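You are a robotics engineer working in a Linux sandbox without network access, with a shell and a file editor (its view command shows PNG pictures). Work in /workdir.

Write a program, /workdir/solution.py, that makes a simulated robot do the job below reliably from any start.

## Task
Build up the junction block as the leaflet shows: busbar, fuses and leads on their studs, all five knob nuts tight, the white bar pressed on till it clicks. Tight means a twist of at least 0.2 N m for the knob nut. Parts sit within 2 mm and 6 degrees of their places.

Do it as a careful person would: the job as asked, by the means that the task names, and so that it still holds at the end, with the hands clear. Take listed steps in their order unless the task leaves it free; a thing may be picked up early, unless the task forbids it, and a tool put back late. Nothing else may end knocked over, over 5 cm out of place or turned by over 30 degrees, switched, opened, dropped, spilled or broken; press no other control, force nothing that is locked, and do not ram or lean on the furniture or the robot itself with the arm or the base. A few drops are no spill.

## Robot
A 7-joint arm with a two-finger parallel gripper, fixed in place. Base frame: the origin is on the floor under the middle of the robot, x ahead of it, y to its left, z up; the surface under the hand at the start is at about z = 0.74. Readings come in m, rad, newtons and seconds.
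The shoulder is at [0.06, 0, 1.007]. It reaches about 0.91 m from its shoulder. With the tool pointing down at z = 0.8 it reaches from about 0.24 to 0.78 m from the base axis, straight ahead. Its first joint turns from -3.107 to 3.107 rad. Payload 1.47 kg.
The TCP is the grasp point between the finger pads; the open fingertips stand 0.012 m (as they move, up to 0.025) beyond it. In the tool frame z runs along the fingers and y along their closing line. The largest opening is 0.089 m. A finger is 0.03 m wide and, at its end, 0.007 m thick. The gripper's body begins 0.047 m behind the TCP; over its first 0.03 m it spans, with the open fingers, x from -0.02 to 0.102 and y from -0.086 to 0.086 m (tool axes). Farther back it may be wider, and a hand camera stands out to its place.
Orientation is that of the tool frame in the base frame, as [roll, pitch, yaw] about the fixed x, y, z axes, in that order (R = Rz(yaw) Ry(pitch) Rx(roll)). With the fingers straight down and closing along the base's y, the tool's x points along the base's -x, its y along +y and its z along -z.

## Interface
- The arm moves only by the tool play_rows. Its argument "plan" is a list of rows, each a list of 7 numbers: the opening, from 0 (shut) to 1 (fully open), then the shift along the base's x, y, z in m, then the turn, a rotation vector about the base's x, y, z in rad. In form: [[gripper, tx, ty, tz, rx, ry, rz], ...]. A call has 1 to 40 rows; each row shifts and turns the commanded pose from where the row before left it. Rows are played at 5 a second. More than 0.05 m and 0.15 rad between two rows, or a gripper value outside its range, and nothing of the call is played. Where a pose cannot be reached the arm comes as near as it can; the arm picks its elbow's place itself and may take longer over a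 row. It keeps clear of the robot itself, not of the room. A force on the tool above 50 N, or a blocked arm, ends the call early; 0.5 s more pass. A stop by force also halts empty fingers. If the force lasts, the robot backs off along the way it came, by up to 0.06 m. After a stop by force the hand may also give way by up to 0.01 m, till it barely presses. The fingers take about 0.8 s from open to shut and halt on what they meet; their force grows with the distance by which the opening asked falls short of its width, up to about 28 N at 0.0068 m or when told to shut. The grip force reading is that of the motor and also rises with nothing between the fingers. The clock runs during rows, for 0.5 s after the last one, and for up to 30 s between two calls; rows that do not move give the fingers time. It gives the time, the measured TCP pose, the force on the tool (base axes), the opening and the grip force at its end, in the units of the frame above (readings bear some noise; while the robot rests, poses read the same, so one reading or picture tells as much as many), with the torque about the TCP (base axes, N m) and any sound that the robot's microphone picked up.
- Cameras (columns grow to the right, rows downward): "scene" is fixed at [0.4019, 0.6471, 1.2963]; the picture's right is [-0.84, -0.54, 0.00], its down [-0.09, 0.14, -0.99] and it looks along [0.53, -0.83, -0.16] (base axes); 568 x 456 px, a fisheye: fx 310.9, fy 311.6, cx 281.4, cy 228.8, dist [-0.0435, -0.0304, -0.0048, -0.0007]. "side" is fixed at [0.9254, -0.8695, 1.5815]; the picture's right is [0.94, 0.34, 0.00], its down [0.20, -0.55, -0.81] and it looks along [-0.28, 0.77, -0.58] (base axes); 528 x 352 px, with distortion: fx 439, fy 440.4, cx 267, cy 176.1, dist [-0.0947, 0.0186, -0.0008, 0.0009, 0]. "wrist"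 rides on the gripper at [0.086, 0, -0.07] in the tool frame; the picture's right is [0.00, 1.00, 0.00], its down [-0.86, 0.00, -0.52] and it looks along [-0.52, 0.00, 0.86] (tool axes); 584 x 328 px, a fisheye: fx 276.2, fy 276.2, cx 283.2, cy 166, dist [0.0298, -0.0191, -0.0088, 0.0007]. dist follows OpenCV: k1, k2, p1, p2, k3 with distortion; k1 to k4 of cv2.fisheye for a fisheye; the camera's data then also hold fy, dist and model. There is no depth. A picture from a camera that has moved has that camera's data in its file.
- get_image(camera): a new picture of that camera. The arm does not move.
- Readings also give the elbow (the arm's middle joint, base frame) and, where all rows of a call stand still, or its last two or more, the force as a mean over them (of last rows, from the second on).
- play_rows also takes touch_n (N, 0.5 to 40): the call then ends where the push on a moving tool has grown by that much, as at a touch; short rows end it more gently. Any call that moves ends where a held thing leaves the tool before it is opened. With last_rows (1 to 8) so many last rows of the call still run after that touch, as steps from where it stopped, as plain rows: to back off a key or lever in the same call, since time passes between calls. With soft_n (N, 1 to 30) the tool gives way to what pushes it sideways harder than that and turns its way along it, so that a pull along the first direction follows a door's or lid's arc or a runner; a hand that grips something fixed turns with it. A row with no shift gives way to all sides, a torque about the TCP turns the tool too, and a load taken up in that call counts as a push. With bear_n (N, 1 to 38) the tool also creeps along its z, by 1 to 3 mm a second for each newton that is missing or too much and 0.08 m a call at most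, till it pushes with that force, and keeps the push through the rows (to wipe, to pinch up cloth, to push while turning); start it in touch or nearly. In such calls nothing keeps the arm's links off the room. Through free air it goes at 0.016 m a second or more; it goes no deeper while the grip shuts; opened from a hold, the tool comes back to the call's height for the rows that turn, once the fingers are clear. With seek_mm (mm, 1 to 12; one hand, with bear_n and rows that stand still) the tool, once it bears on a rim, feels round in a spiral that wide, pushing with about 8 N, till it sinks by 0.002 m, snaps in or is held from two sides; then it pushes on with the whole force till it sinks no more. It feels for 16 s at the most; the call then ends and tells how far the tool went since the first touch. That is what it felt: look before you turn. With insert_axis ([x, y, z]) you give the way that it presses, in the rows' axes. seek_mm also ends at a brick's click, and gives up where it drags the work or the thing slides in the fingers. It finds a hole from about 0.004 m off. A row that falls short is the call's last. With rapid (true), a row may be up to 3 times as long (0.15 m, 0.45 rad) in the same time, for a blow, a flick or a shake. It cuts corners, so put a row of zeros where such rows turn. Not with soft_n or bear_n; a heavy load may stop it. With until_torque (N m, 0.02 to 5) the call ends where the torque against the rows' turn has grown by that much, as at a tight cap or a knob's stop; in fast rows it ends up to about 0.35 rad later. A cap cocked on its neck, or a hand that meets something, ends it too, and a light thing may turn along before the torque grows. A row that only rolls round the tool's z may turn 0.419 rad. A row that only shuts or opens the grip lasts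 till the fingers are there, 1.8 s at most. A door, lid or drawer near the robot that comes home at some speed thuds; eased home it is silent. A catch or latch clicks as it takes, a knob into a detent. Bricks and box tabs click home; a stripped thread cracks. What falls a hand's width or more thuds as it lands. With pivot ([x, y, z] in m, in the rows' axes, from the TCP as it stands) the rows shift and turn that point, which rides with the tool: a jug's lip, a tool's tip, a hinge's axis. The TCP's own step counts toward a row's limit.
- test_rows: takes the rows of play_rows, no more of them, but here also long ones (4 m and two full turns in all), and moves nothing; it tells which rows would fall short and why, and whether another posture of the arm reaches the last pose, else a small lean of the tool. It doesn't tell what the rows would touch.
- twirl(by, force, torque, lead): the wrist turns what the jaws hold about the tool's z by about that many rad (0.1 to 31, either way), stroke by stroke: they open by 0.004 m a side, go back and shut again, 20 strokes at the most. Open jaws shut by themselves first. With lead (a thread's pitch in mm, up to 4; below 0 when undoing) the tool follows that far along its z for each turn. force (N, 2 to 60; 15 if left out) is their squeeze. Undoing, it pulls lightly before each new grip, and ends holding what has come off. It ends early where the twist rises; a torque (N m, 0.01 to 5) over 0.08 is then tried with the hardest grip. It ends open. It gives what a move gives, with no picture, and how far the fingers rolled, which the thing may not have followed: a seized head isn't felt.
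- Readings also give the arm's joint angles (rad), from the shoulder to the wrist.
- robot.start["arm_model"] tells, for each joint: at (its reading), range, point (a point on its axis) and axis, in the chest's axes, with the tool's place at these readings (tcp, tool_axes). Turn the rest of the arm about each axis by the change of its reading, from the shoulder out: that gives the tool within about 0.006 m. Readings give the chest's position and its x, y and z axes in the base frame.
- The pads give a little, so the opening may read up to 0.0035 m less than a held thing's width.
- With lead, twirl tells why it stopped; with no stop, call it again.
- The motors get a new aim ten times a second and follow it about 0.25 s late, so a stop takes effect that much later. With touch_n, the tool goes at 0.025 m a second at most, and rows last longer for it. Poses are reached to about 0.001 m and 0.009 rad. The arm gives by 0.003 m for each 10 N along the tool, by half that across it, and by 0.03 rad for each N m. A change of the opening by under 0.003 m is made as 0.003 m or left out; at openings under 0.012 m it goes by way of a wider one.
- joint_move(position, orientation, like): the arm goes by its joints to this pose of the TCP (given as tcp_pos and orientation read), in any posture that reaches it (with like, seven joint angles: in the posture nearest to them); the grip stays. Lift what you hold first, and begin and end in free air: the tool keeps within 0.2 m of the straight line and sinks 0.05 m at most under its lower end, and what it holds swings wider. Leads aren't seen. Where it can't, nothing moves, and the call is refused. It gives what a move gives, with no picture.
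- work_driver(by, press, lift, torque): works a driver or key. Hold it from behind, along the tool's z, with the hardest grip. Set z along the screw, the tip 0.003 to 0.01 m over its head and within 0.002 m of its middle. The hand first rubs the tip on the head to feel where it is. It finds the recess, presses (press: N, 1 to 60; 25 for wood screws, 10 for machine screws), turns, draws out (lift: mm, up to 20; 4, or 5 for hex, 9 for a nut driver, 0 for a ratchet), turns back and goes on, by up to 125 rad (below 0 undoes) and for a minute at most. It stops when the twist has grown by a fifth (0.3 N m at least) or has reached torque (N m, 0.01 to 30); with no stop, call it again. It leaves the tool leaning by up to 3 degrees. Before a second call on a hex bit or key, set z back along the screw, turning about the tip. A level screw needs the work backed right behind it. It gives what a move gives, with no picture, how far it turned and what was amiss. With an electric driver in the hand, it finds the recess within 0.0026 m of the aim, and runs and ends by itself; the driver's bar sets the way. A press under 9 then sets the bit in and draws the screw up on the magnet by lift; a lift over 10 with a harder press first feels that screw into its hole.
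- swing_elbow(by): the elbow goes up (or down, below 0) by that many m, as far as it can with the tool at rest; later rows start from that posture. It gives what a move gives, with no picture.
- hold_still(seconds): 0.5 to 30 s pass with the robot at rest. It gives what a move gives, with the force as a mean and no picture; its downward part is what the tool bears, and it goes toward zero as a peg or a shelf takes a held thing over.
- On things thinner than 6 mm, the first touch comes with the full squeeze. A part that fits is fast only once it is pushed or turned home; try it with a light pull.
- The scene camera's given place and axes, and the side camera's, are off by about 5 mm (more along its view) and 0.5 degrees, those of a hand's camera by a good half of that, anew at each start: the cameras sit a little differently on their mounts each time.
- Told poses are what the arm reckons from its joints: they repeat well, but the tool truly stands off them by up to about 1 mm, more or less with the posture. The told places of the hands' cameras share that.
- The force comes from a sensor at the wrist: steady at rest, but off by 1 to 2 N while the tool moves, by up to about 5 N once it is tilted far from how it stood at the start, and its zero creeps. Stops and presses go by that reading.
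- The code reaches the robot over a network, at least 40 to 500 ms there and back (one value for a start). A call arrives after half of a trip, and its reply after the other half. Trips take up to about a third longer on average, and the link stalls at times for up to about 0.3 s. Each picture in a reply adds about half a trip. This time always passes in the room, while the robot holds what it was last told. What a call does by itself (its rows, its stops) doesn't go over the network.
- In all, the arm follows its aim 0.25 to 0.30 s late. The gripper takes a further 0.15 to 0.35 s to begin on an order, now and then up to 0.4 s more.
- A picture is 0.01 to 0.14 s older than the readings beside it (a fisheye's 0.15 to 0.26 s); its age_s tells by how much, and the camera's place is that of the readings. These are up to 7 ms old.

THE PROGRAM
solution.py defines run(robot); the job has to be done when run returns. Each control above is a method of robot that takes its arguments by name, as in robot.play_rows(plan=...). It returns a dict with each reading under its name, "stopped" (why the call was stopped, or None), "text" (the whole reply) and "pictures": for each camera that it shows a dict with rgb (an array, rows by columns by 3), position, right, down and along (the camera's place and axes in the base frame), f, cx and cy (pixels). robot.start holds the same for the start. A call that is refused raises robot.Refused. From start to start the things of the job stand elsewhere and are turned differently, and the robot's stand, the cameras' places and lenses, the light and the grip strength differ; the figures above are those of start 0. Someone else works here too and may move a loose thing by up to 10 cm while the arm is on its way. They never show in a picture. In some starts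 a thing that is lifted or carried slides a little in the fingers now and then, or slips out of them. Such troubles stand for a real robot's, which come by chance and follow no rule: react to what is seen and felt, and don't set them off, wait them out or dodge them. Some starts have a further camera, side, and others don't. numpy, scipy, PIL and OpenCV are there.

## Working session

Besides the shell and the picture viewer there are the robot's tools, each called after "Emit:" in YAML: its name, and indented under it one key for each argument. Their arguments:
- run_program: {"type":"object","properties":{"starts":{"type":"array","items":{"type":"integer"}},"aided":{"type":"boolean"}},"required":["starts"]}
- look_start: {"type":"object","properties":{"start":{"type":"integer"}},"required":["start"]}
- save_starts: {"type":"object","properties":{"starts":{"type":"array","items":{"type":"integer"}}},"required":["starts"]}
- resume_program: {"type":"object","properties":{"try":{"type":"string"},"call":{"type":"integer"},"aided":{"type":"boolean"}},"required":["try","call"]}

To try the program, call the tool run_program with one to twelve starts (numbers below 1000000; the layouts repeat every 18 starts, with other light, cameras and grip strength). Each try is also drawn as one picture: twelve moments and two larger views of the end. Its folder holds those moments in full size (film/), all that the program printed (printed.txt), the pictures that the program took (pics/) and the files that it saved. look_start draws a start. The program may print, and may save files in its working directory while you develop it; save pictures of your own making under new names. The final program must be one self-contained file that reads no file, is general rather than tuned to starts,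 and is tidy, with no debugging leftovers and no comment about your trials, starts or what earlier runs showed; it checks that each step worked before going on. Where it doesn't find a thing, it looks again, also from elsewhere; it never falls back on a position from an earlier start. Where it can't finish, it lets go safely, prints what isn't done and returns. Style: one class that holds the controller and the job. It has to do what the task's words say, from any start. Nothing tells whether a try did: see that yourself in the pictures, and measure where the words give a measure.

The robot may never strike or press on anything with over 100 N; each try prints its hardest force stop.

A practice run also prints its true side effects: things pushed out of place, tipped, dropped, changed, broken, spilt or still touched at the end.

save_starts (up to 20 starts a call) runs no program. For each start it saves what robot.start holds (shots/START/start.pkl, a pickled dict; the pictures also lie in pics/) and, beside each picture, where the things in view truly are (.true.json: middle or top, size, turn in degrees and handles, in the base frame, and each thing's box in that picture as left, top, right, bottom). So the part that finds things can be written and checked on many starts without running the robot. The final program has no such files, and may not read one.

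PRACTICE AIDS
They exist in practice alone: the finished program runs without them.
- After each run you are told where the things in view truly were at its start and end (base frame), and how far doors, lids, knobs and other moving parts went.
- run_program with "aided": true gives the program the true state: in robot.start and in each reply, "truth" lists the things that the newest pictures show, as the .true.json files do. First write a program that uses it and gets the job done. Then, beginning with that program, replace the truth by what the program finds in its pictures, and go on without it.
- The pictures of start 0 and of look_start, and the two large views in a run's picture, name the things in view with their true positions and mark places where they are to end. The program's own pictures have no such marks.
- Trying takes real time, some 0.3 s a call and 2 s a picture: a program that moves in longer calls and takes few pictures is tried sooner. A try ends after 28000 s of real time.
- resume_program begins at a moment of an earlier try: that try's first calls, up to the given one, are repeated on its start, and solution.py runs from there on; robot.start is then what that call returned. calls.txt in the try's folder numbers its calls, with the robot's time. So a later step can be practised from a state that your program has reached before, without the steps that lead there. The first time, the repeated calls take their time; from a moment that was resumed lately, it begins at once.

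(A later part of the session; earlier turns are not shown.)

```bash
cd /workdir && sed -n 1,420p src/c_job.py
```

```text
# ------------------------------------------------------------------------------------------ job

SHOULDER = np.array([60.0, 0.0, 1007.0])
ARM_REACH = 642.0       # from the shoulder to the wrist, with the elbow not quite straight
WRIST = (247.0, 76.0)   # how far the wrist lies behind the TCP, and off the tool's axis
ROLL_LIMIT = 2.7        # of the camera, either way from pointing away from the shoulder
PITCH_LIMITS = (-0.52, 1.08)
LEAN_LIMIT = 0.92       # sideways, with the fingertips on the table
THREAD = 1.25           # the studs' pitch
STROKE = 4.9            # one turn of the wrist on a nut

# The leaflet's steps in their order: each part and its place in the block's frame.
STEPS = [('busbar', shift(0, 0, 40) @ turn(z=pi / 2)),
         ('blue fuse', shift(-25.5, -55, 40)), ('yellow fuse', shift(-25.5, 55, 40)),
         ('blue lead', shift(-51, -55, 44.7)), ('yellow lead', shift(-51, 55, 44.7)),
         ('red lead', shift(0, 0, 43.5)),
         ('nut', shift(0, 55, 44.3)), ('nut', shift(0, 0, 46)), ('nut', shift(0, -55, 44.3)),
         ('nut', shift(-51, 55, 47.2)), ('nut', shift(-51, -55, 47.2)),
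         ('bar', shift(-136, 0, 59) @ turn(z=pi / 2))]

# Holds on the parts: the width in the jaws, the point that is gripped and how far the fingertips
# pass it. The second group is for parts that lie on their side or back.
HOLDS = {name: Record(width=width, point=point, depth=depth) for name, width, point, depth in [
    ('busbar', 20, (0, 0, 1.5), 4), ('fuse', 19, (0, 0, 6.8), 1.8), ('lead', 13, (-44, 0, 6.3), 4.8),
    ('nut', 26.6, (0, 0, 20.5), 4.5), ('bar', 16, (0, 0, 7), 4),
    ('nut neck', 16, (0, 0, 4), 3.5), ('fuse tabs', 68, (0, 0, 3.5), 3), ('lead ring', 2.4, (4, 0, 1.2), -2),
    ('fuse side', 13.6, (0, 0, 6.8), 1.8), ('bar side', 14, (0, 0, 7), -3)]}

# For each kind of part:
#   others: further places along the part to grip it by
#   turns: the number of its turns onto itself about the vertical
#   lists: the rolls about its length at which it can lie
#   hover: how far over its place it hangs clear of the studs
#   rest: how far over its place it may come to rest once it is on them
KINDS = {
    'busbar': Record(others=(-25, 25), turns=2, lists=(0,), hover=21, rest=5.5),
    'fuse': Record(others=(-8, 8), turns=2, lists=(0, pi / 2, -pi / 2, pi), hover=20, rest=5.5),
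    'lead': Record(others=(12, -25, -55), turns=1, lists=(0, 2.11, -2.11), hover=22, rest=4.5),
    'nut': Record(turns=24, hover=16, rest=12),
    'bar': Record(others=(-65, -35, 35, 65), turns=2, lists=(0, pi / 2), hover=18, rest=8),
}
PITCHES = (0, 0.3, -0.3, 0.55, 0.8, 1.0)
NUDGES = [(0, 0), (0, 0), (0.9, 0), (-0.9, 0), (0, 0.9), (0, -0.9)]

LYING = (3, 3, 1e-3, 1e-4, 1e-4, 0.05)      # how far a pose may be off, for fit_edges
LOOSE = (3, 3, 3, 0.1, 0.1, 0.1)
MOUNT = (3, 3, 3, 0.005, 0.005, 0.005)
SETTLED = (0.5, 0.5, 1e-3, 1e-4, 1e-4, 0.002)
GRIPPED = (0.6, 0.2, 0.02, 0.003, 0.003, 0.003)
FIRM = (0.1, 0.2, 0.02, 0.003, 0.003, 0.003)


def telling_materials(name):
    return {'block': ['slate'], 'board': ['white'], 'busbar': ['copper'], 'bar': ['white'],
            'nut': ['black', 'brass']}.get(name, name.split()[:1])


def lowest(thing):
    return carried(thing.pose, thing.shape.corners)[:, 2].min()


def middle(thing):
    return carried(thing.pose, thing.shape.middle)


def resting(shape, attitude, x, y, z):
    """The pose of the shape in that attitude, with its middle over (x, y), standing at height z."""
    centre = carried(attitude, shape.middle)
    return shift(x - centre[0], y - centre[1], z - carried(attitude, shape.corners)[:, 2].min()) @ attitude


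def ways_to_grip(part):
    """Lists of ways to take the part as it lies. Those of the first list bring it on, to its place or
    toward upright. The others, ever more awkward, serve to move it to where one of those can be had."""
    def ways(hold, headings, pitches=PITCHES, asides=(0,), alongs=(0,), skews=(0,)):
        return [Record(hold=HOLDS[hold], heading=heading, pitch=pitch, aside=aside, along=along, skew=skew)
                for heading, pitch, aside, along, skew in product(headings, pitches, asides, alongs, skews)]

    name, pose, all_round = part.name.split()[-1], part.pose, np.arange(24) * pi / 12
    if name != 'nut':
        roll, headings = list_angle(pose), bearing(pose[:, 0]) + np.array([0, pi])
        hold = name + ' side' if name in ('fuse', 'bar') and 1 < abs(roll) < 2 else name
        rest = ways(hold, headings, alongs=(0, *part.kind.others), skews=(0, -0.3, 0.3, -0.6, 0.6, -0.9, 0.9))
        if abs(roll) < 1 or name == 'bar':
            best = ways(hold, headings[:part.kind.turns], (0,))
        elif name == 'lead':
            best = ways('lead ring', headings, (0,))
        else:
            best = ways('fuse tabs', headings[:1 + (abs(roll) > 2)] - np.sign(roll) * pi / 2, (-0.25,), (-6,))
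    elif tilt(pose) < 0.6:
        best, rest = ways('nut', all_round, (0,)), ways('nut', all_round, asides=(0, -7, 7))
    elif tilt(pose) > 2.3:
        best, rest = (ways('nut neck', all_round, pitches, (-4, -9)) for pitches in (PITCH_LIMITS[:1], PITCHES))
    else:
        headings = bearing(pose[:, 2]) + np.array([0, pi])
        best = ways('nut', headings[:1], [max(PITCH_LIMITS[1] - 0.05 - tilt(pose), PITCH_LIMITS[0])])
        rest = ways('nut', headings, skews=(0, -0.4, 0.4))
    return [best] + [[way for way in rest if (abs(way.pitch) > 0.6) + 2 * np.ceil(abs(way.skew) / 0.7) == rank]
                     for rank in range(6)]


def arm_state(tool):
    """The tool's azimuth, radius and height round the shoulder, its roll and its lean."""
    offset = tool[:3, 3] - SHOULDER
    local = turn(z=-bearing(offset)) @ tool
    axis = np.cross([0, 0, -1], local[:3, 2])
    lean = axis / (norm(axis) + 1e-12) * (pi - tilt(tool))
    roll = bearing((turn(*-lean) @ local)[:3, 0])
    return np.array([bearing(offset), norm(offset[:2]), tool[2, 3], roll, *lean[:2]])


def arm_pose(azimuth, radius, z, roll, lean_x, lean_y):
    return (shift(*SHOULDER[:2]) @ turn(z=azimuth) @ shift(radius, 0, z) @ turn(lean_x, lean_y)
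            @ hand(roll))


def wrist(tool):
    side = carried(inv(tool), SHOULDER)[:2]
    return carried(tool, [*side / norm(side) * WRIST[1], -WRIST[0]])


def in_reach(tool):
    return 230 < norm(wrist(tool) - SHOULDER) < ARM_REACH and abs(arm_state(tool)[3]) < ROLL_LIMIT


def straight(start, end, step, angle=0.14):
    """Poses from start to end, at most step and angle apart."""
    move, rotation = end[:3, 3] - start[:3, 3], rotation_vector(end @ inv(start))
    count = max(1, int(np.ceil(max(norm(move) / step, norm(rotation) / angle))))
    return [shift(*start[:3, 3] + part * move) @ turn(*part * rotation) @ shift(*-start[:3, 3]) @ start
            for part in np.arange(1, count + 1) / count]


def box_distance(points, low, high):
    outside = np.maximum(np.maximum(low - points, points - high), 0)
    return np.sqrt(np.einsum('ij,ij->i', outside, outside).min(initial=1e4))


class JunctionBlockJob:
    """Moves the arm, keeps track of the things on the table and does the leaflet's steps.

    A step that meets a setback raises RuntimeError; the part is then looked for and taken anew.
    """

    def __init__(self, robot):
        self.robot = robot
        self.note(robot.start)
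        self.aim = self.tool            # the commanded pose
        self.opening = FULL_OPENING     # the commanded opening
        self.balance = np.ones(3, np.float32)
        self.mount = np.eye(4)          # from the camera's told place to its true one
        self.camera_on_tool = inv(self.tool) @ self.view_of(robot.start).camera
        self.table_z = 740.0
        self.table = self.block = None
        self.things = []                # all that stands on the table
        self.held = None                # the part in the jaws; its grip is its pose in the tool
        self.to_do = list(STEPS)

    # ------------------------------------------------------------------------------------ moving

    def note(self, reply):
        roll, pitch, yaw = reply['orientation']
        self.tool = (shift(*1000 * np.array(reply['tcp_pos'])) @ turn(z=yaw) @ turn(y=pitch)
                     @ turn(x=roll))
        self.width = 1000 * reply['grip_width']
        self.reply = reply

    def play(self, poses, still=0, **options):
        """Moves the tool through the poses and tells whether it got to the last."""
        poses = [self.aim, *poses]
        poses += poses[-1:] * still
        for first in range(0, len(poses) - 1, 40):
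            batch = poses[first:first + 41]
            self.note(self.robot.play_rows(plan=self.rows(batch), **options))
            if self.reply['stopped'] or 'out of reach' in self.reply['text']:
                self.aim = self.tool
                return False
            self.aim = batch[-1]
        return True

    def rows(self, poses):
        return [[float(value) for value in (self.opening / FULL_OPENING, *(b - a)[:3, 3] / 1000,
                                            *rotation_vector(b @ inv(a)))]
                for a, b in zip(poses, poses[1:])]

    def glide(self, goal, way=None):
        """Moves through free air, straight or along the way, and makes sure that it arrives."""
        for _ in range(3):
            if not self.play(way or straight(self.aim, goal, 15), still=2):
                raise RuntimeError(f'a move ended early ({self.reply["stopped"] or "out of reach"})')
            # Contact leaves the commanded pose uncertain; the poses reached in free air restore it.
            error = inv(self.aim) @ self.tool
            if norm(error[:3, 3]) < 2 and norm(rotation_vector(error)) < 0.02:
                self.aim = self.aim @ shift(*0.3 * error[:3, 3]) @ turn(*0.3 * rotation_vector(error))
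                return
            self.aim, way = self.tool, None
        raise RuntimeError('the arm does not follow')

    def rise(self, height):
        self.glide(shift(z=height) @ self.aim)

    def bear(self, force, rows):
        """Pushes down with that force for a while, eases off and tells what was heard."""
        heard = ''
        for push in (force, 1):
            self.play([], still=rows, bear_n=push)
            heard += self.reply['text'].partition('heard:')[2]
        self.aim = shift(z=self.tool[2, 3] - self.aim[2, 3]) @ self.aim
        return heard

    def lower(self, z, touch):
        """Goes straight down to the height z or till it touches; tells how far short it stopped."""
        start = self.aim
        near, goal = (shift(z=min(z + above - start[2, 3], 0)) @ start for above in (10, 0))
        if not self.play(straight(start, near, 5) + straight(near, goal, 2), touch_n=touch):
            self.aim = shift(z=self.tool[2, 3] - start[2, 3]) @ start
        return self.aim[2, 3] - z

    def set_opening(self, opening):
        self.opening = min(opening, FULL_OPENING)
        self.play([], still=2)

    def cloud(self, without=None):
        """Points on the skin of all that the hand has to keep clear of."""
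        points = np.vstack([np.zeros((0, 3))] + [carried(thing.pose, thing.shape.skin)
                                                 for thing in self.known(without, self.held)])
        return points[points[:, 2] > self.table_z + 1]

    def clearance(self, tool, opening, cloud, load=None):
        """How near the hand in that pose, with the part in it, comes to the points."""
        points = carried(inv(tool), cloud)
        gap = norm(cloud - wrist(tool), axis=1).min(initial=200) - 55
        if load:
            gap = min(gap, box_distance(carried(inv(load.grip), points), load.shape.low, load.shape.high))
        points[:, 1] = abs(points[:, 1])
        points = points[(points[:, 1] < 130) & (abs(points[:, 0] - 40) < 120)]
        return min(gap, *(box_distance(points, *corners)
                          for corners in (*finger_boxes(opening), *body_boxes(opening))))

    def headroom(self, tool, opening):
        """How far the hand's body and the wrist stay over the table."""
        corners = [corner for low, high in body_boxes(opening) for corner in product(
            (low[0], high[0]), (-high[1], high[1]), (low[2], high[2]))]
        return min(carried(tool, corners)[:, 2].min(), wrist(tool)[2] - 55) - self.table_z

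    def routes(self, goal):
        """Ways to the goal, up, round the shoulder and down, that keep clear of everything."""
        start, end, cloud = arm_state(self.aim), arm_state(goal), self.cloud()
        if start[3] * self.reply['joint angles'][6] > 1:
            start[3] -= np.sign(start[3]) * 2 * pi
        opening = max(self.opening, self.width)

        def leg(a, b, fineness=1):
            d = b - a
            count = int(np.ceil(fineness * max(norm([d[0] * max(a[1], b[1]), d[1], d[2]]) / 40,
                                               (abs(d[0] + d[3]) + norm(d[4:]) * (1 + abs(d[0]))) / 0.14)))
            return [arm_pose(*a + d * (i + 1) / count) for i in range(count)]

        def is_free(tool):
            loads = [Record(pose=tool @ self.held.grip, shape=self.held.shape)] if self.held else []
            return (norm(wrist(tool) - SHOULDER) < ARM_REACH + 3 and self.headroom(tool, opening) > 30
                    and carried(tool, (0, 0, TIP))[2] > self.table_z + 42
                    and all(lowest(load) > self.table_z + 38 for load in loads)
                    and self.clearance(tool, opening, cloud, self.held) > 7)

        for radius, rise in product((900, 520, 420), (0, 15, 30, 50, 80, 120, 170, 230)):
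            floor = min(start[2], end[2]) + rise
            stops = [[state[0], r, max(state[2], floor), *state[3:]] for state, r in (
                (start, start[1]), (start, min(start[1], radius)),
                (end, min(end[1], radius)), (end, end[1]))]
            stops = np.array([start, *stops, end])
            if is_free(arm_pose(*stops[1])) and all(
                    is_free(tool) for a, b in zip(stops[1:4], stops[2:5]) for tool in leg(a, b, 2)):
                yield [tool for a, b in zip(stops, stops[1:]) for tool in leg(a, b)] or [goal]

    def travel(self, goal, then=None):
        """Goes to the goal if there is a way to it, and on from it to then; tells if there was."""
        for way in islice(self.routes(goal), 3):
            trial = [self.aim, *way[::-1][::len(way) // 36 + 1][::-1], goal if then is None else then]
            if 'would fall short' not in self.robot.test_rows(plan=self.rows(trial)):
                self.glide(goal, way)
                return True
        return False

    # ----------------------------------------------------------------------------------- looking

    def view_of(self, reply):
        return make_view(reply['pictures']['wrist'], self.tool, self.width, self.balance, self.mount)

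    def look(self):
        return self.view_of(self.robot.get_image(camera='wrist'))

    def known(self, *without):
        return [thing for thing in self.things if all(thing is not other for other in without)]

    def scenery(self, *without):
        return [self.table, *self.known(*without)]

    def look_around(self):
        """Pictures of the whole table, from high up."""
        self.opening, views = FULL_OPENING, []
        stops = list(zip(np.radians(np.arange(-72, 73, 24)), [0.9, 0.6] * 4))
        for azimuth, lean in stops if arm_state(self.aim)[0] < 0 else stops[::-1]:
            if self.travel(arm_pose(azimuth, 440, self.table_z + 330, 0, 0, -lean)):
                views.append(self.look())
        return views

    def look_at(self, target, count, distance, without=None):
        """Pictures of a point from so many sides."""
        self.opening, views, cloud = FULL_OPENING, [], self.cloud()
        choices = []
        for roll, pitch, farther in product(np.arange(-2.4, 2.5, 0.4), (0, 0.3, 0.6, 0.9), (1, 1.25, 1.6)):
            tool = hand(bearing(target - SHOULDER) + roll, pitch)
            camera = tool @ self.camera_on_tool
            tool = shift(*target - carried(camera, (0, 0, distance * farther))) @ tool
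            eye = carried(tool, self.camera_on_tool[:3, 3])
            if in_reach(tool) and self.clearance(tool, FULL_OPENING, cloud) > 20:
                covered = hidden(target + np.c_[ring(10, 6), np.zeros(6)], eye, self.known(without))
                choices.append(Record(tool=tool, ray=camera[:3, 2], roll=roll,
                                      cost=pitch + 2 * (farther - 1) + 4 * covered.mean()))
        rays = []
        while choices and len(views) < count:
            roll = arm_state(self.aim)[3]
            choices.sort(key=lambda choice: choice.cost + 0.15 * abs(choice.roll - roll) + sum(
                5 * max(0.75 - norm(choice.ray - ray), 0) for ray in rays))
            choice = choices.pop(0)
            if self.travel(choice.tool):
                views.append(self.look())
                rays.append(choice.ray)
        return views

    def add(self, name, shape, pose):
        self.things.append(Record(name=name, shape=shape, pose=pose, kind=KINDS.get(name.split()[-1]),
                                  grip=None, misses=[], done=False))
        return self.things[-1]

    def search(self, name, shape, views, area, gain, width, without=None):
        """The best place for the shape among the unexplained patches of its material, or None."""
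        known, results = self.scenery(without), []
        attitudes = [turn(z=yaw) for yaw in np.linspace(0, 2 * pi, 72, endpoint=False)]
        if name == 'nut':
            attitudes = [np.eye(4), turn(x=pi)]
        z = self.table_z + (18 if name == 'busbar' else 0)
        mask = sum(gain[material].clip(0) for material in telling_materials(name)) > 0.35
        for outline in blobs(area, mask, width)[:10]:
            centre, sides, _ = cv2.minAreaRect(outline)
            if max(sides) > 0.4 * shape.radius and norm(centre - SHOULDER[:2]) < 930:
                poses = [resting(shape, attitude, *centre, z) for attitude in attitudes]
                step = max(1.5, shape.radius / 40)
                results += match(shape, poses, 25 + 0.3 * shape.radius, step, views, known)[:1]
        results = [result for result in results if result.news > 0.3 and result.right > 0.55]
        if not results:
            return None
        best = max(results, key=lambda result: result.news + result.right)
        return fit_edges(shape, best.pose, views, known[1:], LYING, searches=(3, 2, 1.5)).pose

    def read_table(self, views):
        """Finds the table, the block and all that is in the way."""
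        area = grid((300, 0, self.table_z), 950, 4)
        mats = blobs(area, mosaic(views, area, [])[1]['mat'] > 0.5, 20)
        if not mats:
            raise RuntimeError('the table was not found')
        (x, y), (length, depth), angle = cv2.minAreaRect(mats[0])
        top = box((4 - length / 2, length / 2 - 4), (4 - depth / 2, depth / 2 - 4), (-1, 0), 'mat')
        self.table = Record(shape=model([top], 200),
                            pose=shift(x, y, self.table_z) @ turn(z=np.radians(angle)))
        self.things = []
        gain = mosaic(views, area, self.scenery())[0]
        pose = self.search('block', SHAPES['block'], views, area, gain, 100)
        if pose is None:
            raise RuntimeError('the block was not found')
        self.block = self.add('block', SHAPES['block'], pose)
        for outline in blobs(area, gain['white'] > 0.4, 20)[:1]:
            leaflet = leaflet_model('white')
            poses = [resting(leaflet, turn(z=yaw), *outline.mean(0), self.table_z)
                     for yaw in np.arange(0, 2 * pi, 0.07)]
            pose = match(leaflet, poses, 200, 8, views, self.scenery())[0].pose
            pose = fit_edges(leaflet, pose, views, self.things, (10, 10, *LYING[2:]),
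                             searches=(8, 5, 3, 2)).pose
            self.add('leaflet', leaflet_model('any'), pose)
        gain = mosaic(views, area, self.scenery())[0]
        pose = self.search('board', SHAPES['board'], views, area, gain, 30)
        if pose is not None:
            self.add('board', SHAPES['board'], pose)
        gain = mosaic(views, area, self.scenery())[0]
        for outline in blobs(area, gain['any'] * (gain['mat'] == 0) > 0.6, 44):
            corners = cv2.boxPoints(cv2.minAreaRect(outline))
            corners += 12 * (corners - corners.mean(0)) / norm(corners - corners.mean(0), axis=1)[:, None]
            solid = prism(*[np.c_[corners, np.full(4, z)] for z in (0, 110)], 'any')
            self.add('clutter', model([solid], 10), shift(z=self.table_z))

    def find_parts(self, views):
        """Adds the parts that are not yet known."""
        area = grid((300, 0, self.table_z + 10), 950, 3)
        gain = mosaic(views, area, self.scenery())[0]
        names = [name for name, _ in STEPS] + ['green fuse']
        for name in sorted(set(names), key=lambda name: (-SHAPES[name].radius, name)):
            for _ in range(names.count(name) - sum(thing.name == name for thing in self.things)):
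                pose = self.search(name, SHAPES[name], views, area, gain, 12 if name == 'nut' else 7)
                if pose is not None:
                    self.add(name, SHAPES[name], pose)

    def calibrate(self, overview):
        """Measures the block from all sides, and with it how the camera sits on its mount."""
        block = self.block
        views = overview + self.look_at(carried(block.pose, (-50, 0, 40)), 4, 210, block)

        def adjust(freedom, searches):
            fit = fit_edges(block.shape, block.pose, views, self.known(block), freedom,
                            mount_freedom=MOUNT, searches=searches)
            if fit.support < 0.3:
                raise RuntimeError('the block could not be measured')
            block.pose, self.mount = fit.pose, self.mount @ fit.mount
            for view in views:
                view.camera = view.camera @ fit.mount

        adjust((5, 5, 3, *LYING[3:]), (10, 7, 5, 3, 2, 1.5))
        self.opening = 0
        deck = block.pose @ shift(-45, 0, DECK + TIP) @ hand(0)
        if not self.travel(shift(z=35) @ deck) or self.lower(deck[2, 3] - 8, 3) < 1:
```

```bash
cd /workdir && sed -n 420,835p src/c_job.py
```

```text
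        if not self.travel(shift(z=35) @ deck) or self.lower(deck[2, 3] - 8, 3) < 1:
            raise RuntimeError('the height of the block could not be felt')
        self.bear(3, 4)
        self.table_z = self.tool[2, 3] - TIP - DECK
        self.rise(45)
        for thing in self.scenery():
            thing.pose[2, 3] = self.table_z
        adjust(LYING, (6, 4, 3, 2, 1.5))

    def take_stock(self):
        """Finds everything on the table."""
        views = self.look_around()
        self.balance = colour_balance(views)
        for view in views:
            view.image *= self.balance
        self.read_table(views)
        self.calibrate(views)
        for thing in self.things:
            if thing.name in ('board', 'leaflet'):
                thing.pose = fit_edges(thing.shape, thing.pose, views, self.known(thing), LYING).pose
        self.find_parts(views)

    def identify(self, part, views):
        """Works out how the part lies near its known place; tells whether it is there."""
        shape, known, cloud = part.shape, self.scenery(part), self.cloud(part)
        distance = norm(cloud[:, :2] - middle(part)[:2], axis=1)
        heights = {round(cloud[distance < reach, 2].max(initial=self.table_z) - self.table_z)
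                   for reach in (0, 5, 10, 18)} | ({18} if part.name == 'busbar' else set())
        step = max(0.8, shape.radius / 70)

        def guess(attitudes, near, span):
            poses = [resting(shape, attitude, *carried(near, shape.middle)[:2], self.table_z + height)
                     for attitude in attitudes for height in heights]
            return [found for found in match(shape, poses, span, step, views, known)[:1] if found.score > 0]

        def spun(attitude, count):
            return [turn(z=yaw) @ attitude for yaw in np.arange(count) * 2 * pi / count]

        def is_propped(pose):
            heights = carried(pose, shape.corners)[:, 2] - self.table_z
            return heights.min() > -2.5 and (part.name == 'nut' or heights.max() > shape.high[2] + 5)

        if part.name == 'nut':
            trials = [(found, freedom) for lean, count in ((0, 1), (pi, 1), (1.23, 16), (pi / 2, 16))
                      for found in guess(spun(turn(y=lean), count), part.pose, 16)
                      for freedom in (LYING, LOOSE)]
        else:
            headings = spun(turn(z=bearing(part.pose[:, 0])), 64)[:64 // part.kind.turns]
            slopes = [((0,), LYING)]
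            if distance.min(initial=1e3) < shape.radius:
                slopes += [((-0.4, -0.2, 0, 0.2, 0.4), LOOSE)]
            trials = [(found, freedom) for rough in guess(headings, part.pose, 16)
                      for roll, (pitches, freedom) in product(part.kind.lists, slopes)
                      for found in guess([turn(z=yaw) @ rough.pose @ turn(y=pitch) @ turn(x=roll)
                                          for yaw in (-0.04, 0, 0.04) for pitch in pitches], rough.pose, 8)]
        fits = []
        for found, freedom in trials:
            fit = fit_edges(shape, found.pose, views, known[1:], freedom)
            apart = abs(fit.pose - found.pose)[2] @ [shape.radius, shape.radius, 0, 1]
            if freedom is LYING or is_propped(fit.pose) and (apart > 3.5 or abs(found.pose[2, 0]) > 0.1):
                fit.fill = match(shape, [fit.pose], step, step, views, known)[0]
                fit.merit = (fit.support + fit.fill.right - 0.08 * (freedom is LOOSE)
                             + fit.fill.score / max(found.score for found, _ in trials))
                fits.append(fit)
        best = max(fits, key=lambda fit: fit.merit, default=None)
        trace('identify', part.name, best, fits, self)
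        if best is None or best.fill.right < 0.7 or best.fill.news < 0.15 or best.support < 0.25:
            return False
        part.pose = best.pose
        return True

    def locate(self, part):
        """Measures the part from close by. If it is gone, looks for it farther and farther off."""
        for scope in ('near', 'wide', 'all', None):
            views = self.look_at(middle(part), 2, 150 + 0.4 * part.shape.radius, part)
            if self.identify(part, views):
                return
            area = grid((*middle(part)[:2], self.table_z + 10), 220, 2)
            if scope == 'wide':
                views = self.look_at(middle(part), 3, 320, part)
            elif scope == 'all':
                views, area = self.look_around(), grid((300, 0, self.table_z + 10), 950, 3)
            if scope:
                gain = mosaic(views, area, self.scenery(part))[0]
                pose = self.search(part.name, part.shape, views, area, gain, 7, part)
                part.pose = part.pose if pose is None else pose
        self.things = self.known(part)
        raise RuntimeError('it was not found')

    def fit_grip(self, view, freedom, move=np.eye(4)):
        """Fits the held part to the view, from its known grip, moved between the pads."""
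        part, pads = self.held, self.tool @ shift(z=TIP - 5)
        return fit_edges(part.shape, pads @ move @ inv(pads) @ self.tool @ part.grip, [view], [],
                         freedom, pads)

    def check_grip(self, view):
        """Measures anew how the held part sits in the jaws, in case it has slid."""
        part = self.held
        firm = self.fit_grip(view, FIRM)
        pitches = (0,) if part.name == 'nut' else (-0.08, 0, 0.08)
        freedom = (*FIRM[:2], 3, FIRM[3], 0.06 if any(pitches) else FIRM[4], FIRM[5])
        loose = max((self.fit_grip(view, freedom, shift(z=z) @ turn(y=pitch))
                     for z, pitch in product((0, 3, 6), pitches)), key=lambda fit: fit.support)
        trace('inspect', part, firm, loose, 0, self)
        if loose.support > firm.support + 0.04:
            part.grip = inv(self.tool) @ loose.pose

    # ---------------------------------------------------------------------------------- gripping

    def grasp(self, part, way, cloud):
        """The hand's pose and opening for taking the part in that way, or None if it cannot be had."""
        hold, tip = way.hold, tip_length(way.hold.width)
        point = carried(part.pose, np.add(hold.point, (way.along, 0, 0)))
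        square = (shift(*point) @ hand(way.heading, way.pitch)
                  @ shift(12 * max(np.sin(way.pitch), 0) - way.aside, 0, hold.depth - tip))
        floor = lowest(part) + 1.3
        if part.name == 'busbar':
            floor -= 4 if floor > self.table_z + 16 else 0.8
        square = shift(z=max(floor - carried(square, [(-15, 0, tip), (15, 0, tip)])[:, 2].min(), 0)) @ square
        tool = shift(*point) @ turn(z=way.skew) @ shift(*-point) @ square
        if not in_reach(tool) or any(norm((tool - miss) * [30, 30, 30, 1]) < 15 for miss in part.misses):
            return None
        load, skin = Record(shape=part.shape, grip=inv(square) @ part.pose), carried(part.pose, part.shape.skin)
        snug = next((opening for opening in np.arange(hold.width + 6, FULL_OPENING, 3)
                     if self.clearance(tool, opening, skin) > 2.5), None)
        for opening in (min(snug + 6, FULL_OPENING), snug) if snug else ():
            room = self.clearance(tool, opening, cloud, load if way.skew else None)
            if room > 1.2 and self.headroom(tool, opening) > 8:
                cost = (max(6 - room, 0) + 3 * (opening == snug) + 3 * abs(way.pitch) + 10 * abs(way.skew)
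                        + abs(way.along) / 30 + 0.3 * abs(arm_state(tool)[3] - 0.7 * arm_state(self.aim)[3]))
                return Record(tool=tool, grip=load.grip, opening=opening, width=hold.width, cost=cost)
        return None

    def grasps(self, part, lists=None):
        """The grasps on the part that are in reach and clear, the best first."""
        cloud = self.cloud(part)
        cloud = cloud[norm(cloud[:, :2] - middle(part)[:2], axis=1) < 420]
        for ways in ways_to_grip(part)[:lists]:
            yield from sorted(filter(None, (self.grasp(part, way, cloud) for way in ways)),
                              key=lambda grasp: grasp.cost)

    def pick(self, part):
        """Takes the part up from where it was measured."""
        for grasp in self.grasps(part):
            self.opening = grasp.opening
            if self.travel(shift(z=35) @ grasp.tool, grasp.tool):
                break
        else:
            raise RuntimeError('it cannot be gripped where it lies')
        view, known = self.look(), self.scenery(part)
        fit = fit_edges(part.shape, part.pose, [view], known[1:], (1, 1, *LYING[2:5], 0.02))
        fill = match(part.shape, [fit.pose], 1, 1, [view], known)
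        trace('hover', part, fit, fill, grasp, self)
        if not fill or fill[0].right < 0.55 or fit.support < 0.2:
            raise RuntimeError('it is no longer where it was')
        tool, part.pose = fit.pose @ inv(part.pose) @ grasp.tool, fit.pose
        self.play(straight(self.aim, shift(z=30) @ tool, 10))
        short = self.lower(tool[2, 3], 4)
        part.misses.append(tool)
        if short > 2.5:
            raise RuntimeError('a finger met something on the way down')
        if short > 0:
            self.play([shift(z=0.7) @ self.aim])
        self.set_opening(0)
        trace('gripped', part, short, self)
        if abs(self.width - grasp.width) > 2.5:
            raise RuntimeError('the jaws did not close on it')
        off = carried(inv(tool), self.tool[:3, 3])
        part.grip, part.misses, self.held = shift(-off[0], 0, -off[2]) @ grasp.grip, [], part
        fit = self.fit_grip(self.look(), GRIPPED)
        trace('reference', part, fit, self)
        part.grip = inv(self.tool) @ fit.pose
        self.rise(35)

    def release(self):
        """Opens the jaws and draws them off."""
        if self.held:
            self.held.pose, self.held = self.tool @ self.held.grip, None
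        if abs(self.aim[2, 1]) > 0.2:
            self.play([shift(z=4 * abs(self.aim[2, 1])) @ self.aim])
        self.set_opening(self.width + 8)
        back = self.aim @ shift(z=-15)
        goal = shift(z=27) @ back
        self.glide(goal, straight(self.aim, back, 8) + straight(back, goal, 15))

    def resting_pitch(self, part):
        """The pitch of the hand at which the held part would stay as it is set down."""
        if part.name == 'nut' or abs(part.grip[1, 0]) > 0.7:
            upright = np.arctan2(part.grip[0, 2], -part.grip[2, 2])
            pitches = wrapped(upright + np.array([0, -pi / 2, pi / 2, pi]))
        else:
            pitches = wrapped(np.arctan2(part.grip[2, 0], part.grip[0, 0]) + np.array([0, pi]))
        beyond = abs(pitches.clip(*PITCH_LIMITS) - pitches)
        return pitches.clip(*PITCH_LIMITS)[np.argmin(np.maximum(beyond, 0.3))]

    def free_spots(self, part):
        """The hand's poses that set the held part down where it can be taken up well."""
        pitch, cloud = self.resting_pitch(part), self.cloud()
        spots = []
        for azimuth, radius in product(np.arange(-1.5, 1.51, 0.07), np.arange(380, 650, 35)):
            spot = arm_pose(azimuth, radius, self.table_z, 0, 0, 0)[:3, 3]
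            inside = (self.table.shape.high - abs(carried(inv(self.table.pose), spot)))[:2].min()
            room = min(norm(cloud[:, :2] - spot[:2], axis=1).min(), inside - 0.7 * part.shape.radius)
            if room > 45:
                spots.append((norm(spot[:2] - self.aim[:2, 3]) + 5 * max(110 - room, 0), azimuth, spot))
        rolls = sorted(np.arange(-2.5, 2.6, 0.25), key=lambda roll: abs(abs(roll) - 1.5)
                       if abs(pitch) > 0.4 else abs(roll - 0.5 * arm_state(self.aim)[3]))
        listing, plans = list_angle(hand(0, pitch) @ part.grip), [(0, 1), (0, 2)]
        if part.name.split()[-1] in ('lead', 'bar') and abs(listing) > 1 and abs(pitch) < 0.1:
            plans.insert(0, (-np.sign(listing) * LEAN_LIMIT, 1))
        for (lean, lists), (_, azimuth, spot), roll in product(plans, sorted(spots, key=lambda s: s[0])[:40], rolls):
            pose = resting(part.shape, hand(azimuth + roll, pitch) @ part.grip @ turn(x=lean), *spot)
            tool = pose @ inv(part.grip)
            if (in_reach(tool) and self.headroom(tool, self.width) > (-8 if lean else 8)
                    and self.clearance(tool, self.width + 10, cloud, part) > 18
                    and next(self.grasps(Record(**{**vars(part), 'pose': pose}), lists), None)):
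                yield tool

    def put_down(self):
        """Sets the held part down on a free patch of the table."""
        part = self.held
        for tool in self.free_spots(part):
            if not self.travel(shift(z=40) @ tool, tool):
                continue
            short = self.lower(tool[2, 3] - 6, 3)
            trace('down', part, short, self)
            if short < 16:
                return self.release()
            self.rise(35)
        raise RuntimeError('there is no room to set it down')

    # -------------------------------------------------------------------------------- assembling

    def seat_poses(self, part, place):
        """The hand's poses that bring the held part to its place, the best first."""
        cloud, turns = self.cloud(), part.kind.turns
        if part.name == 'nut' and (abs(carried(part.grip, HOLDS['nut'].point)[0]) > 1.5
                                   or part.grip[2, 2] > -np.cos(0.05)):
            return []
        wanted = 2.5 if part.name == 'nut' else 0
        tools = [place @ turn(z=2 * pi * k / turns) @ inv(part.grip) for k in range(turns)]
        tools = [tool for tool in tools if tilt(tool) > pi - 0.2 and in_reach(tool)]
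        tools.sort(key=lambda tool: abs(arm_state(tool)[3] - wanted))
        return [tool for tool in tools[:3]
                if self.clearance(shift(z=3.5) @ tool, self.width + 6, cloud) > 0.5]

    def thread_on(self, part, place):
        """Lowers the held part onto its studs or pins; tells whether its grip allowed that."""
        hover, rest = part.kind.hover, part.kind.rest
        if not any(self.travel(shift(z=hover) @ tool, tool) for tool in self.seat_poses(part, place)):
            return False
        for nudge in NUDGES if part.name == 'nut' else NUDGES[:2]:
            view = self.look()
            self.check_grip(view)
            part.pose = self.tool @ part.grip
            block = fit_edges(self.block.shape, self.block.pose, [view], self.known(self.block), SETTLED,
                              searches=(2, 1.5))
            target = block.pose @ inv(self.block.pose) @ place @ shift(*nudge)
            tool = min(self.seat_poses(part, target), key=lambda tool: norm(tool - self.aim), default=None)
            if tool is None or norm(rotation_vector(tool @ inv(self.aim))) > 0.5:
                return False
            self.play(straight(self.aim, shift(z=hover - 2) @ tool, 10))
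            short = self.lower(tool[2, 3] - 2, 3) - 2
            trace('thread', part, short, block, target, self)
            if short > rest and part.name != 'nut':
                self.play([], still=6, bear_n=3, seek_mm=3)
                self.aim, short = self.tool, self.tool[2, 3] - tool[2, 3]
                trace('thread', part, short, block, target, self)
            if short < rest and (part.name != 'nut' or self.start_thread()):
                return True
            self.glide(shift(z=hover) @ tool)
        return False

    def stroke(self, start, angle):
        """The poses that turn a nut down its thread by the angle."""
        return [start @ turn(z=part * angle) @ shift(z=part * angle / (2 * pi) * THREAD)
                for part in np.arange(1, 13) / 12]

    def start_thread(self):
        """Turns the nut onto its stud and tries with a light pull whether the thread has taken."""
        start = self.aim
        free = self.play(self.stroke(start, STROKE), bear_n=4, until_torque=0.15)
        self.bear(1, 2)
        turned = self.aim
        fast = not self.play(straight(turned, shift(z=4) @ turned, 1), touch_n=3)
        trace('start', free, fast, (self.tool - start)[2, 3], (turned - start)[2, 3], self)
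        if fast and self.reply['stopped'] and 'left the tool' in self.reply['stopped']:
            raise RuntimeError('it slipped out of the jaws')
        self.aim = shift(z=self.tool[2, 3] - turned[2, 3]) @ turned
        if fast and free:
            return True
        angle = (arm_state(start)[3] - arm_state(turned)[3]) % (2 * pi)
        self.play(self.stroke(self.aim, -angle))
        return False

    def screw_down(self, place):
        """Runs the started nut down its stud in long strokes, then tightens it."""
        nut, self.held = self.held, None
        nut.pose = self.aim @ nut.grip
        left = nut.pose[2, 3] - place[2, 3]
        end = shift(*nut.pose[:2, 3] - self.aim[:2, 3]) @ self.aim
        while left > 1.6:
            self.set_opening(self.width + 8)
            self.glide(end)
            self.play([end @ turn(z=-part * STROKE) for part in np.arange(1, 13) / 12])
            self.set_opening(0)
            if abs(self.width - HOLDS['nut'].width) > 2.5:
                raise RuntimeError('it came off its stud')
            turned = self.play(self.stroke(self.aim, STROKE), until_torque=0.15)
            trace('stroke', left, turned, place, self)
            if not turned:
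                break
            end, left = self.aim, left - STROKE / (2 * pi) * THREAD
        for _ in range(3):
            self.note(self.robot.twirl(by=12, force=15, lead=THREAD, torque=0.3))
            self.aim, self.opening = self.tool, self.width
            trace('twirl', place, self)
            if 'torque asked for' in self.reply['text']:
                nut.pose = place
                return self.rise(40)
        raise RuntimeError('it did not come tight')

    def press_home(self, place):
        """Lets go of the bar on its pins and presses it down with shut fingers till it clicks."""
        self.release()
        self.set_opening(0)
        top = SHAPES['bar'].high[2]
        for along, force in ((0, 24), (0, 31), (0, 38), (-55, 34), (55, 34)):
            tool = min((place @ shift(along, 0, top + TIP) @ hand(heading) for heading in (0, pi)),
                       key=lambda tool: norm(tool - self.aim))
            self.glide(shift(z=15) @ tool)
            self.lower(tool[2, 3] - 4, 4)
            heard = self.bear(force, 9)
            trace('press', force, heard, tool, self)
            clicked = 'snap' in heard or 'click' in heard
            if clicked:
                self.rise(20)
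                self.set_opening(40)
                return
        raise RuntimeError('it did not click')

    def is_seated(self, part, place):
        """Looks whether the part sits in its place."""
        view, known = self.look(), self.scenery(part)
        fit = fit_edges(part.shape, place, [view], known[1:], LYING)
        fill = match(part.shape, [fit.pose], 1, 1, [view], known)
        error = inv(place) @ fit.pose
        trace('seated', part, fit, fill, error, self)
        return (bool(fill) and fill[0].right > 0.65 and fit.support > 0.2 and norm(error[:3, 3]) < 3
                and (part.name == 'nut' or abs(bearing(error[:, 0])) < 0.05))

    def next_part(self, name):
        """The loose part of that name that is easiest to take."""
        for _ in range(2):
            parts = [thing for thing in self.things if thing.name == name and not thing.done]
            if parts:
                return min(parts, key=lambda part: norm(middle(part) - self.block.pose[:3, 3])
                           + 300 * (tilt(part.pose) > 1))
            self.find_parts(self.look_around())
        raise RuntimeError('it was not found')

    def install(self, name, seat):
        """Puts one part in its place."""
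        place, part, setback = self.block.pose @ seat, None, None
        for _ in range(12):
            try:
                if not any(part is thing for thing in self.things):
                    part = self.next_part(name)
                self.locate(part)
                self.pick(part)
                if not self.thread_on(part, place):
                    self.put_down()
                    continue
                if name == 'nut':
                    self.screw_down(place)
                elif name == 'bar':
                    self.press_home(place)
                else:
                    self.release()
                if not self.is_seated(part, place):
                    raise RuntimeError('it does not sit in its place')
                part.pose, part.done = place, True
                return
            except RuntimeError as error:
                setback = error
                print(f'{name}: {error}')
                self.let_go()
        raise RuntimeError(f'{name}: {setback}')

    def let_go(self):
        """Frees the hand after a setback."""
        part = self.held
        if part and self.width < 1.2:
            x, y, _ = carried(self.tool @ part.grip, part.shape.middle)
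            part.pose, self.held = resting(part.shape, self.tool @ part.grip, x, y, self.table_z), None
        if self.held:
            self.rise(20)
            self.put_down()
        else:
            self.release()

    def run(self):
        try:
            self.take_stock()
            while self.to_do:
                self.install(*self.to_do[0])
                self.to_do.pop(0)
        except (RuntimeError, self.robot.Refused) as error:
            print(f'Stopped: {error}. Not done:', ', '.join(name for name, _ in self.to_do))
        else:
            print('The junction block is built up.')
        self.play(straight(self.aim, shift(z=60) @ self.aim, 30))


def run(robot):
    JunctionBlockJob(robot).run()
```

```bash
cd /workdir && cat src/z_dev.py dev/lib.py dev/ed.py; ls dev dev/tests; cat dev/tests/tip.py; ls
```

```text
# ---- development only
import pickle, time, traceback, sys, zlib
np.set_printoptions(precision=2, suppress=True, linewidth=200)
LOG = []
TRACE = []
OUT = [None]


def say(*a):
    OUT[0].write(' '.join(str(x) for x in a) + '\n'); OUT[0].flush()


def p6(T):
    return f'[{T[0,3]:.1f} {T[1,3]:.1f} {T[2,3]:.1f} | {np.degrees(rotation_vector(T)).round(1)}]'


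def true_error(name, pose, frame=np.eye(4)):
    truth = next((e[2]['truth'] for e in LOG[::-1] if e[0] == 'get_image' and e[2].get('truth')), [])
    words = name.replace('bar', 'clamp').replace('busclamp', 'busbar').split()
    c = carried(pose, SHAPES[name].middle)
    cand = [t for t in truth if all(w in t['name'] for w in words) and 'board' not in t['name']]
    if not cand: return ''
    t = min(cand, key=lambda t: norm(1000 * np.array(t['centre']) - c))
    return f'TRUE {((1000 * np.array(t["centre"]) - c) @ frame[:3, :3]).round(1)} tilt {t.get("tilt")}'


def trace(tag, *a):
    J = a[-1]; r = J.reply; head = f'#{len(LOG)} t={r["t"]:.0f} {tag}'
    F = f'F={np.round(r.get("mean force", r["ft_force"]), 1)} Tz={r["ft_torque"][2]:.2f} w={J.width:.1f}'
    if tag == 'identify':
        b = a[1]
        say(head, a[0], 'none' if b is None else f'at {carried(b.pose, SHAPES[a[0]].middle).round(1)} yaw {np.degrees(bearing(b.pose[:,0])):.0f} tilt {np.degrees(tilt(b.pose)):.1f} list {np.degrees(list_angle(b.pose)):.0f} sup {b.support:.2f} right {b.fill.right:.2f} news {b.fill.news:.2f}',
            [(int(np.degrees(tilt(f.pose))), round(float(f.merit), 2)) for f in sorted(a[2], key=lambda f: -f.merit)][:3], '' if b is None else true_error(a[0], b.pose))
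        if b is not None: TRACE.append((len(LOG), tag, a[0], b.pose))
    elif tag in ('inspect', 'reference'):
        part = a[0]; pads = J.tool @ shift(z=TIP - 5); fits = [f for f in a[1:3] if hasattr(f, 'support')]
        d = [p6(inv(pads) @ f.pose @ inv(J.tool @ part.grip) @ pads) + f' {f.support:.2f}' for f in fits]
        say(head, *d, f'px {a[3]:.1f}' if tag == 'inspect' else '', f'w={J.width:.1f}', true_error(part.name, J.tool @ part.grip, J.tool))
        TRACE.append((len(LOG), tag, part.name, fits[-1].pose)); TRACE.append((len(LOG), tag + '0', part.name, J.tool @ part.grip))
    elif tag == 'hover':
        part, fit, fill, g = a[:4]
        say(head, (carried(fit.pose, part.shape.middle) - middle(part)).round(2), f'sup {fit.support:.2f} right {fill[0].right if fill else -1:.2f} cost {g.cost:.1f} state {arm_state(g.tool)} q7 {r["joint angles"][6]}')
        TRACE.append((len(LOG), tag, part.name, fit.pose))
    elif tag in ('gripped', 'down'):
        say(head, f'short {a[1]:.1f}', F, arm_state(J.aim) if tag == 'down' else '')
    elif tag == 'thread':
        part, short, block, target = a[:4]
        say(head, f'short {short:.1f} block {(block.pose - J.block.pose)[:2, 3]} sup {block.support:.2f} off {((J.tool @ part.grip) - target)[:3, 3]}', F)
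    elif tag == 'seated':
        part, fit, fill, error = a[:4]
        say(head, part.name, p6(error), f'sup {fit.support:.2f} right {fill[0].right if fill else -1:.2f}'); TRACE.append((len(LOG), tag, part.name, fit.pose))
    elif tag in ('stroke', 'twirl', 'press'):
        extra = [l for l in r['text'].split('\n') if l.startswith(('heard', 'fingers', 'strokes'))]
        say(head, *[round(float(x), 1) if isinstance(x, float) else x for x in a[:-2]], (J.tool - a[-2])[:3, 3], F, (r['stopped'] or '')[:70], extra)
    else:
        say(head, *[round(float(x), 1) if isinstance(x, float) else x for x in a[:-1]], F)


class Recorder:
    def __init__(s, robot):
        s.robot = robot; s.start = robot.start; s.Refused = robot.Refused

    def __getattr__(s, name):
        def call(**k):
            r = getattr(s.robot, name)(**k)
            LOG.append((name, k, r))
            if name != 'test_rows' and name != 'get_image':
                odd = [l for l in r['text'].split('\n') if l.startswith('heard')]
                if odd or (r['stopped'] and 'as much as was asked' not in r['stopped']):
                    say(f'#{len(LOG)} t={r["t"]:.0f} !!', name, (r['stopped'] or '')[:160], odd, r['tcp_pos'], r['grip_width'])
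            elif name == 'test_rows' and 'would fall short' in r:
                say(f'#{len(LOG)} test_rows', str(r['would fall short'])[:200])
            return r
        return call


def run(robot):
    import builtins
    OUT[0] = open('trace.txt', 'w')
    globals()['print'] = lambda *a: (say(f'#{len(LOG)} PRINT', *a), builtins.print(*a))
    t = time.process_time()
    job = JunctionBlockJob(Recorder(robot))
    try:
        script(job) if 'script' in globals() else job.run()
    except Exception:
        say(traceback.format_exc()); builtins.print(traceback.format_exc()[-600:])
    finally:
        say('cpu', time.process_time() - t, 'table', job.table_z, 'mount', p6(job.mount), 'block', job.block and p6(job.block.pose))
        pickle.dump(dict(start=robot.start, log=LOG, trace=TRACE, mount=job.mount, balance=job.balance, things=[(t.name, t.pose, t.done) for t in job.things], table=job.table_z, state={k: getattr(job, k) for k in ('things', 'table', 'block', 'mount', 'balance', 'table_z')}), open('log.pkl', 'wb'))
import sys,glob,json,pickle,time,os
import numpy as np, cv2
np.set_printoptions(precision=2,suppress=True,linewidth=160)
src=''.join(open(f).read() for f in sorted(glob.glob('/workdir/src/[a-y]_*.py')))
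open('/workdir/dev/sol.py','w').write(src)
sys.path.insert(0,'/workdir/dev')
from sol import *
import sol
def tool_of(r):
    o=r['orientation']; return shift(*1000*np.array(r['tcp_pos']))@turn(z=o[2])@turn(y=o[1])@turn(x=o[0])
def log_views(path,idx=None,mount=np.eye(4),bal=None):
    L=pickle.load(open(path,'rb')); L=L if idx is None else [L[i] for i in idx]
    V=[make_view(e['pic'],tool_of(e['state']),e['state']['grip_width']*1e3,np.ones(3,np.float32),mount) for e in L]
    b=colour_balance(V) if bal is None else bal
    for v in V: v.image*=b
    return V,L
def survey(n): return log_views(glob.glob(f'/workdir/runs/00[678]_start{n}/log.pkl')[0])
def truths(n):
    out=[]
    lists=[e['truth'] or [] for e in pickle.load(open(glob.glob(f'/workdir/runs/00[678]_start{n}/log.pkl')[0],'rb'))]
    for l in lists:
        for t in l:
            if not any(o['name']==t['name'] and norm(np.subtract(o['centre'],t['centre']))<.01 for o in out): out.append(t)
    return out
def overlay(view,things,sc=2,crop=True,pad=15,known=(),gamma=.7):
    im=cv2.resize((255*(view.image[:,:,::-1].clip(0,255)/255.)**gamma).astype(np.uint8),None,fx=sc,fy=sc,interpolation=cv2.INTER_CUBIC); al=[]
    for t in things:
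        m=visible_marks(view,t,[k for k in known if k is not t])
        if len(m):
            uv=project(view,carried(t.pose,m[:,:3])); al.append(uv)
            for u,v in (uv+.5)*sc-.5: cv2.circle(im,(int(round(u)),int(round(v))),0,(255,0,255),-1)
    if crop and al:
        uv=np.vstack(al); lo=np.maximum((uv.min(0)-pad)*sc,0).astype(int);hi=((uv.max(0)+pad)*sc).astype(int); im=im[lo[1]:hi[1],lo[0]:hi[0]]
    return np.ascontiguousarray(im[::-1,::-1])
def label(im,s): return cv2.putText(np.ascontiguousarray(im),str(s),(3,16),0,.55,(0,255,255),2)
def tile(ims,name='/workdir/v/a.png',W=1800):
    rows=[[]];w=0
    for im in ims:
        if w+im.shape[1]>W and rows[-1]: rows.append([]);w=0
        rows[-1].append(im[:,:W]);w+=im.shape[1]
    out=[]
    for r in rows:
        h=max(i.shape[0] for i in r);out.append(np.hstack([np.pad(i,((0,h-i.shape[0]),(0,0),(0,0))) for i in r]))
    w=max(r.shape[1] for r in out)
    cv2.imwrite(name,np.vstack([np.pad(r,((0,0),(0,w-r.shape[1]),(0,0))) for r in out]))
PAL=np.array([(60,110,60),(0,0,0),(60,60,60),(255,255,255),(150,150,150),(0,255,255),(255,0,0),(0,0,255),(0,255,0),(0,110,220),(255,0,255)],np.uint8)
def classes(im):
    o=material_odds(im)[...,:-1].copy(); o[...,4]*=0; return PAL[o.argmax(2)]
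def load_run(path):
    path=glob.glob(f'/workdir/runs/{path}')[0]
    return pickle.load(open(path+'/log.pkl','rb'))
def run_view(R,i,mount=None):
    """view of call number i (1-based as in trace)"""
    log=R['log']; assert log[i-1][0]=='get_image',log[i-1][0]
    st=next((e[2] for e in log[:i-1][::-1] if 'tcp_pos' in e[2]),R['start'])
    v=make_view(log[i-1][2]['pictures']['wrist'],tool_of(st),st['grip_width']*1e3,R['balance'],R['mount'] if mount is None else mount)
    v.tool=tool_of(st); v.width=st['grip_width']*1e3
    return v
def p6(T): return f'[{T[0,3]:.2f} {T[1,3]:.2f} {T[2,3]:.2f} | {np.degrees(rotation_vector(T)).round(2)}]'
import re
def sub(path,old,new,count=1):
    p='/workdir/src/'+path; s=open(p).read()
    assert s.count(old)>=1,('missing',old[:70])
    assert count!=1 or s.count(old)==1,('multiple',old[:70])
    open(p,'w').write(s.replace(old,new))
def method(name,new,path='c_job.py',indent='    '):
    p='/workdir/src/'+path; s=open(p).read()
    m=re.search(r'^'+indent+r'def '+name+r'\(.*?(?=^\n+(?:'+indent+r'def |'+indent+r'# ---|def |class |# ---|[A-Z_]+ =)|\Z)',s,re.S|re.M)
    assert m,name
    open(p,'w').write(s[:m.start()]+(new.strip('\n')+'\n' if new else '')+s[m.end()+(0 if new else 1):])
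dev:
aim.py
base.py
col.py
e1.py
e2.py
e3.py
ed.py
exp_seek.py
fing.py
fit.py
ins.py
leaf.py
lib.py
mk.sh
mos.py
sheet.py
sol.py
t1.py
t10.py
t2.py
t20.py
t3.py
t4.py
t5.py
t6.py
t7.py
t8.py
t9.py
tests

dev/tests:
env.py
tip.py


def upset(J, part, hold, pick_pitch, put_pitch, lean, aside=0, quarter=0):
    """Practice only: lays a part on its side."""
    way = Record(hold=hold, heading=bearing(part.pose[:, 0]) + quarter, pitch=pick_pitch, aside=aside, along=0, skew=0)
    keep = globals()['ways_to_grip']
    globals()['ways_to_grip'] = lambda p: [[way, Record(**{**vars(way), 'heading': way.heading + pi})]]
    try: J.pick(part)
    finally: globals()['ways_to_grip'] = keep
    cloud = J.cloud()
    for tool0 in J.free_spots(part):
        spot = carried(tool0 @ part.grip, part.shape.middle); az = bearing(spot - SHOULDER)
        for roll, s in product(np.arange(-2.5, 2.6, .5), (1, -1)):
            pose = resting(part.shape, hand(az + roll, put_pitch) @ part.grip @ turn(x=s * lean), *spot[:2], J.table_z)
            tool = pose @ inv(part.grip)
            if in_reach(tool) and J.clearance(tool, J.width + 10, cloud, part) > 18 and J.travel(shift(z=55) @ tool, tool):
                say('upset', J.lower(tool[2, 3] - 6, 3)); J.release(); return


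def script(J):
    J.take_stock()
    for name in ('blue fuse', 'bar', 'yellow lead'):
        part = J.next_part(name)
        try:
            for k in range(2):
                J.locate(part)
                if name == 'blue fuse': upset(J, part, HOLDS['fuse tabs'], 0, 1.08, 0, -8, pi / 2)
                elif abs(list_angle(part.pose)) > 1: break
                elif name == 'bar': upset(J, part, Record(width=16, point=(0, 0, 7), depth=-3), 0, 0, 1.05)
                else: upset(J, part, HOLDS['lead'], 0, 0, 1.35)
            for k in range(3):
                J.locate(part)
                if abs(list_angle(part.pose)) < 1: break
                J.pick(part); J.put_down()
        except RuntimeError as e:
            say('ERR', e); J.let_go()
__pycache__
dev
old
pics
runs
shots
solution.py
src
start0
v
```

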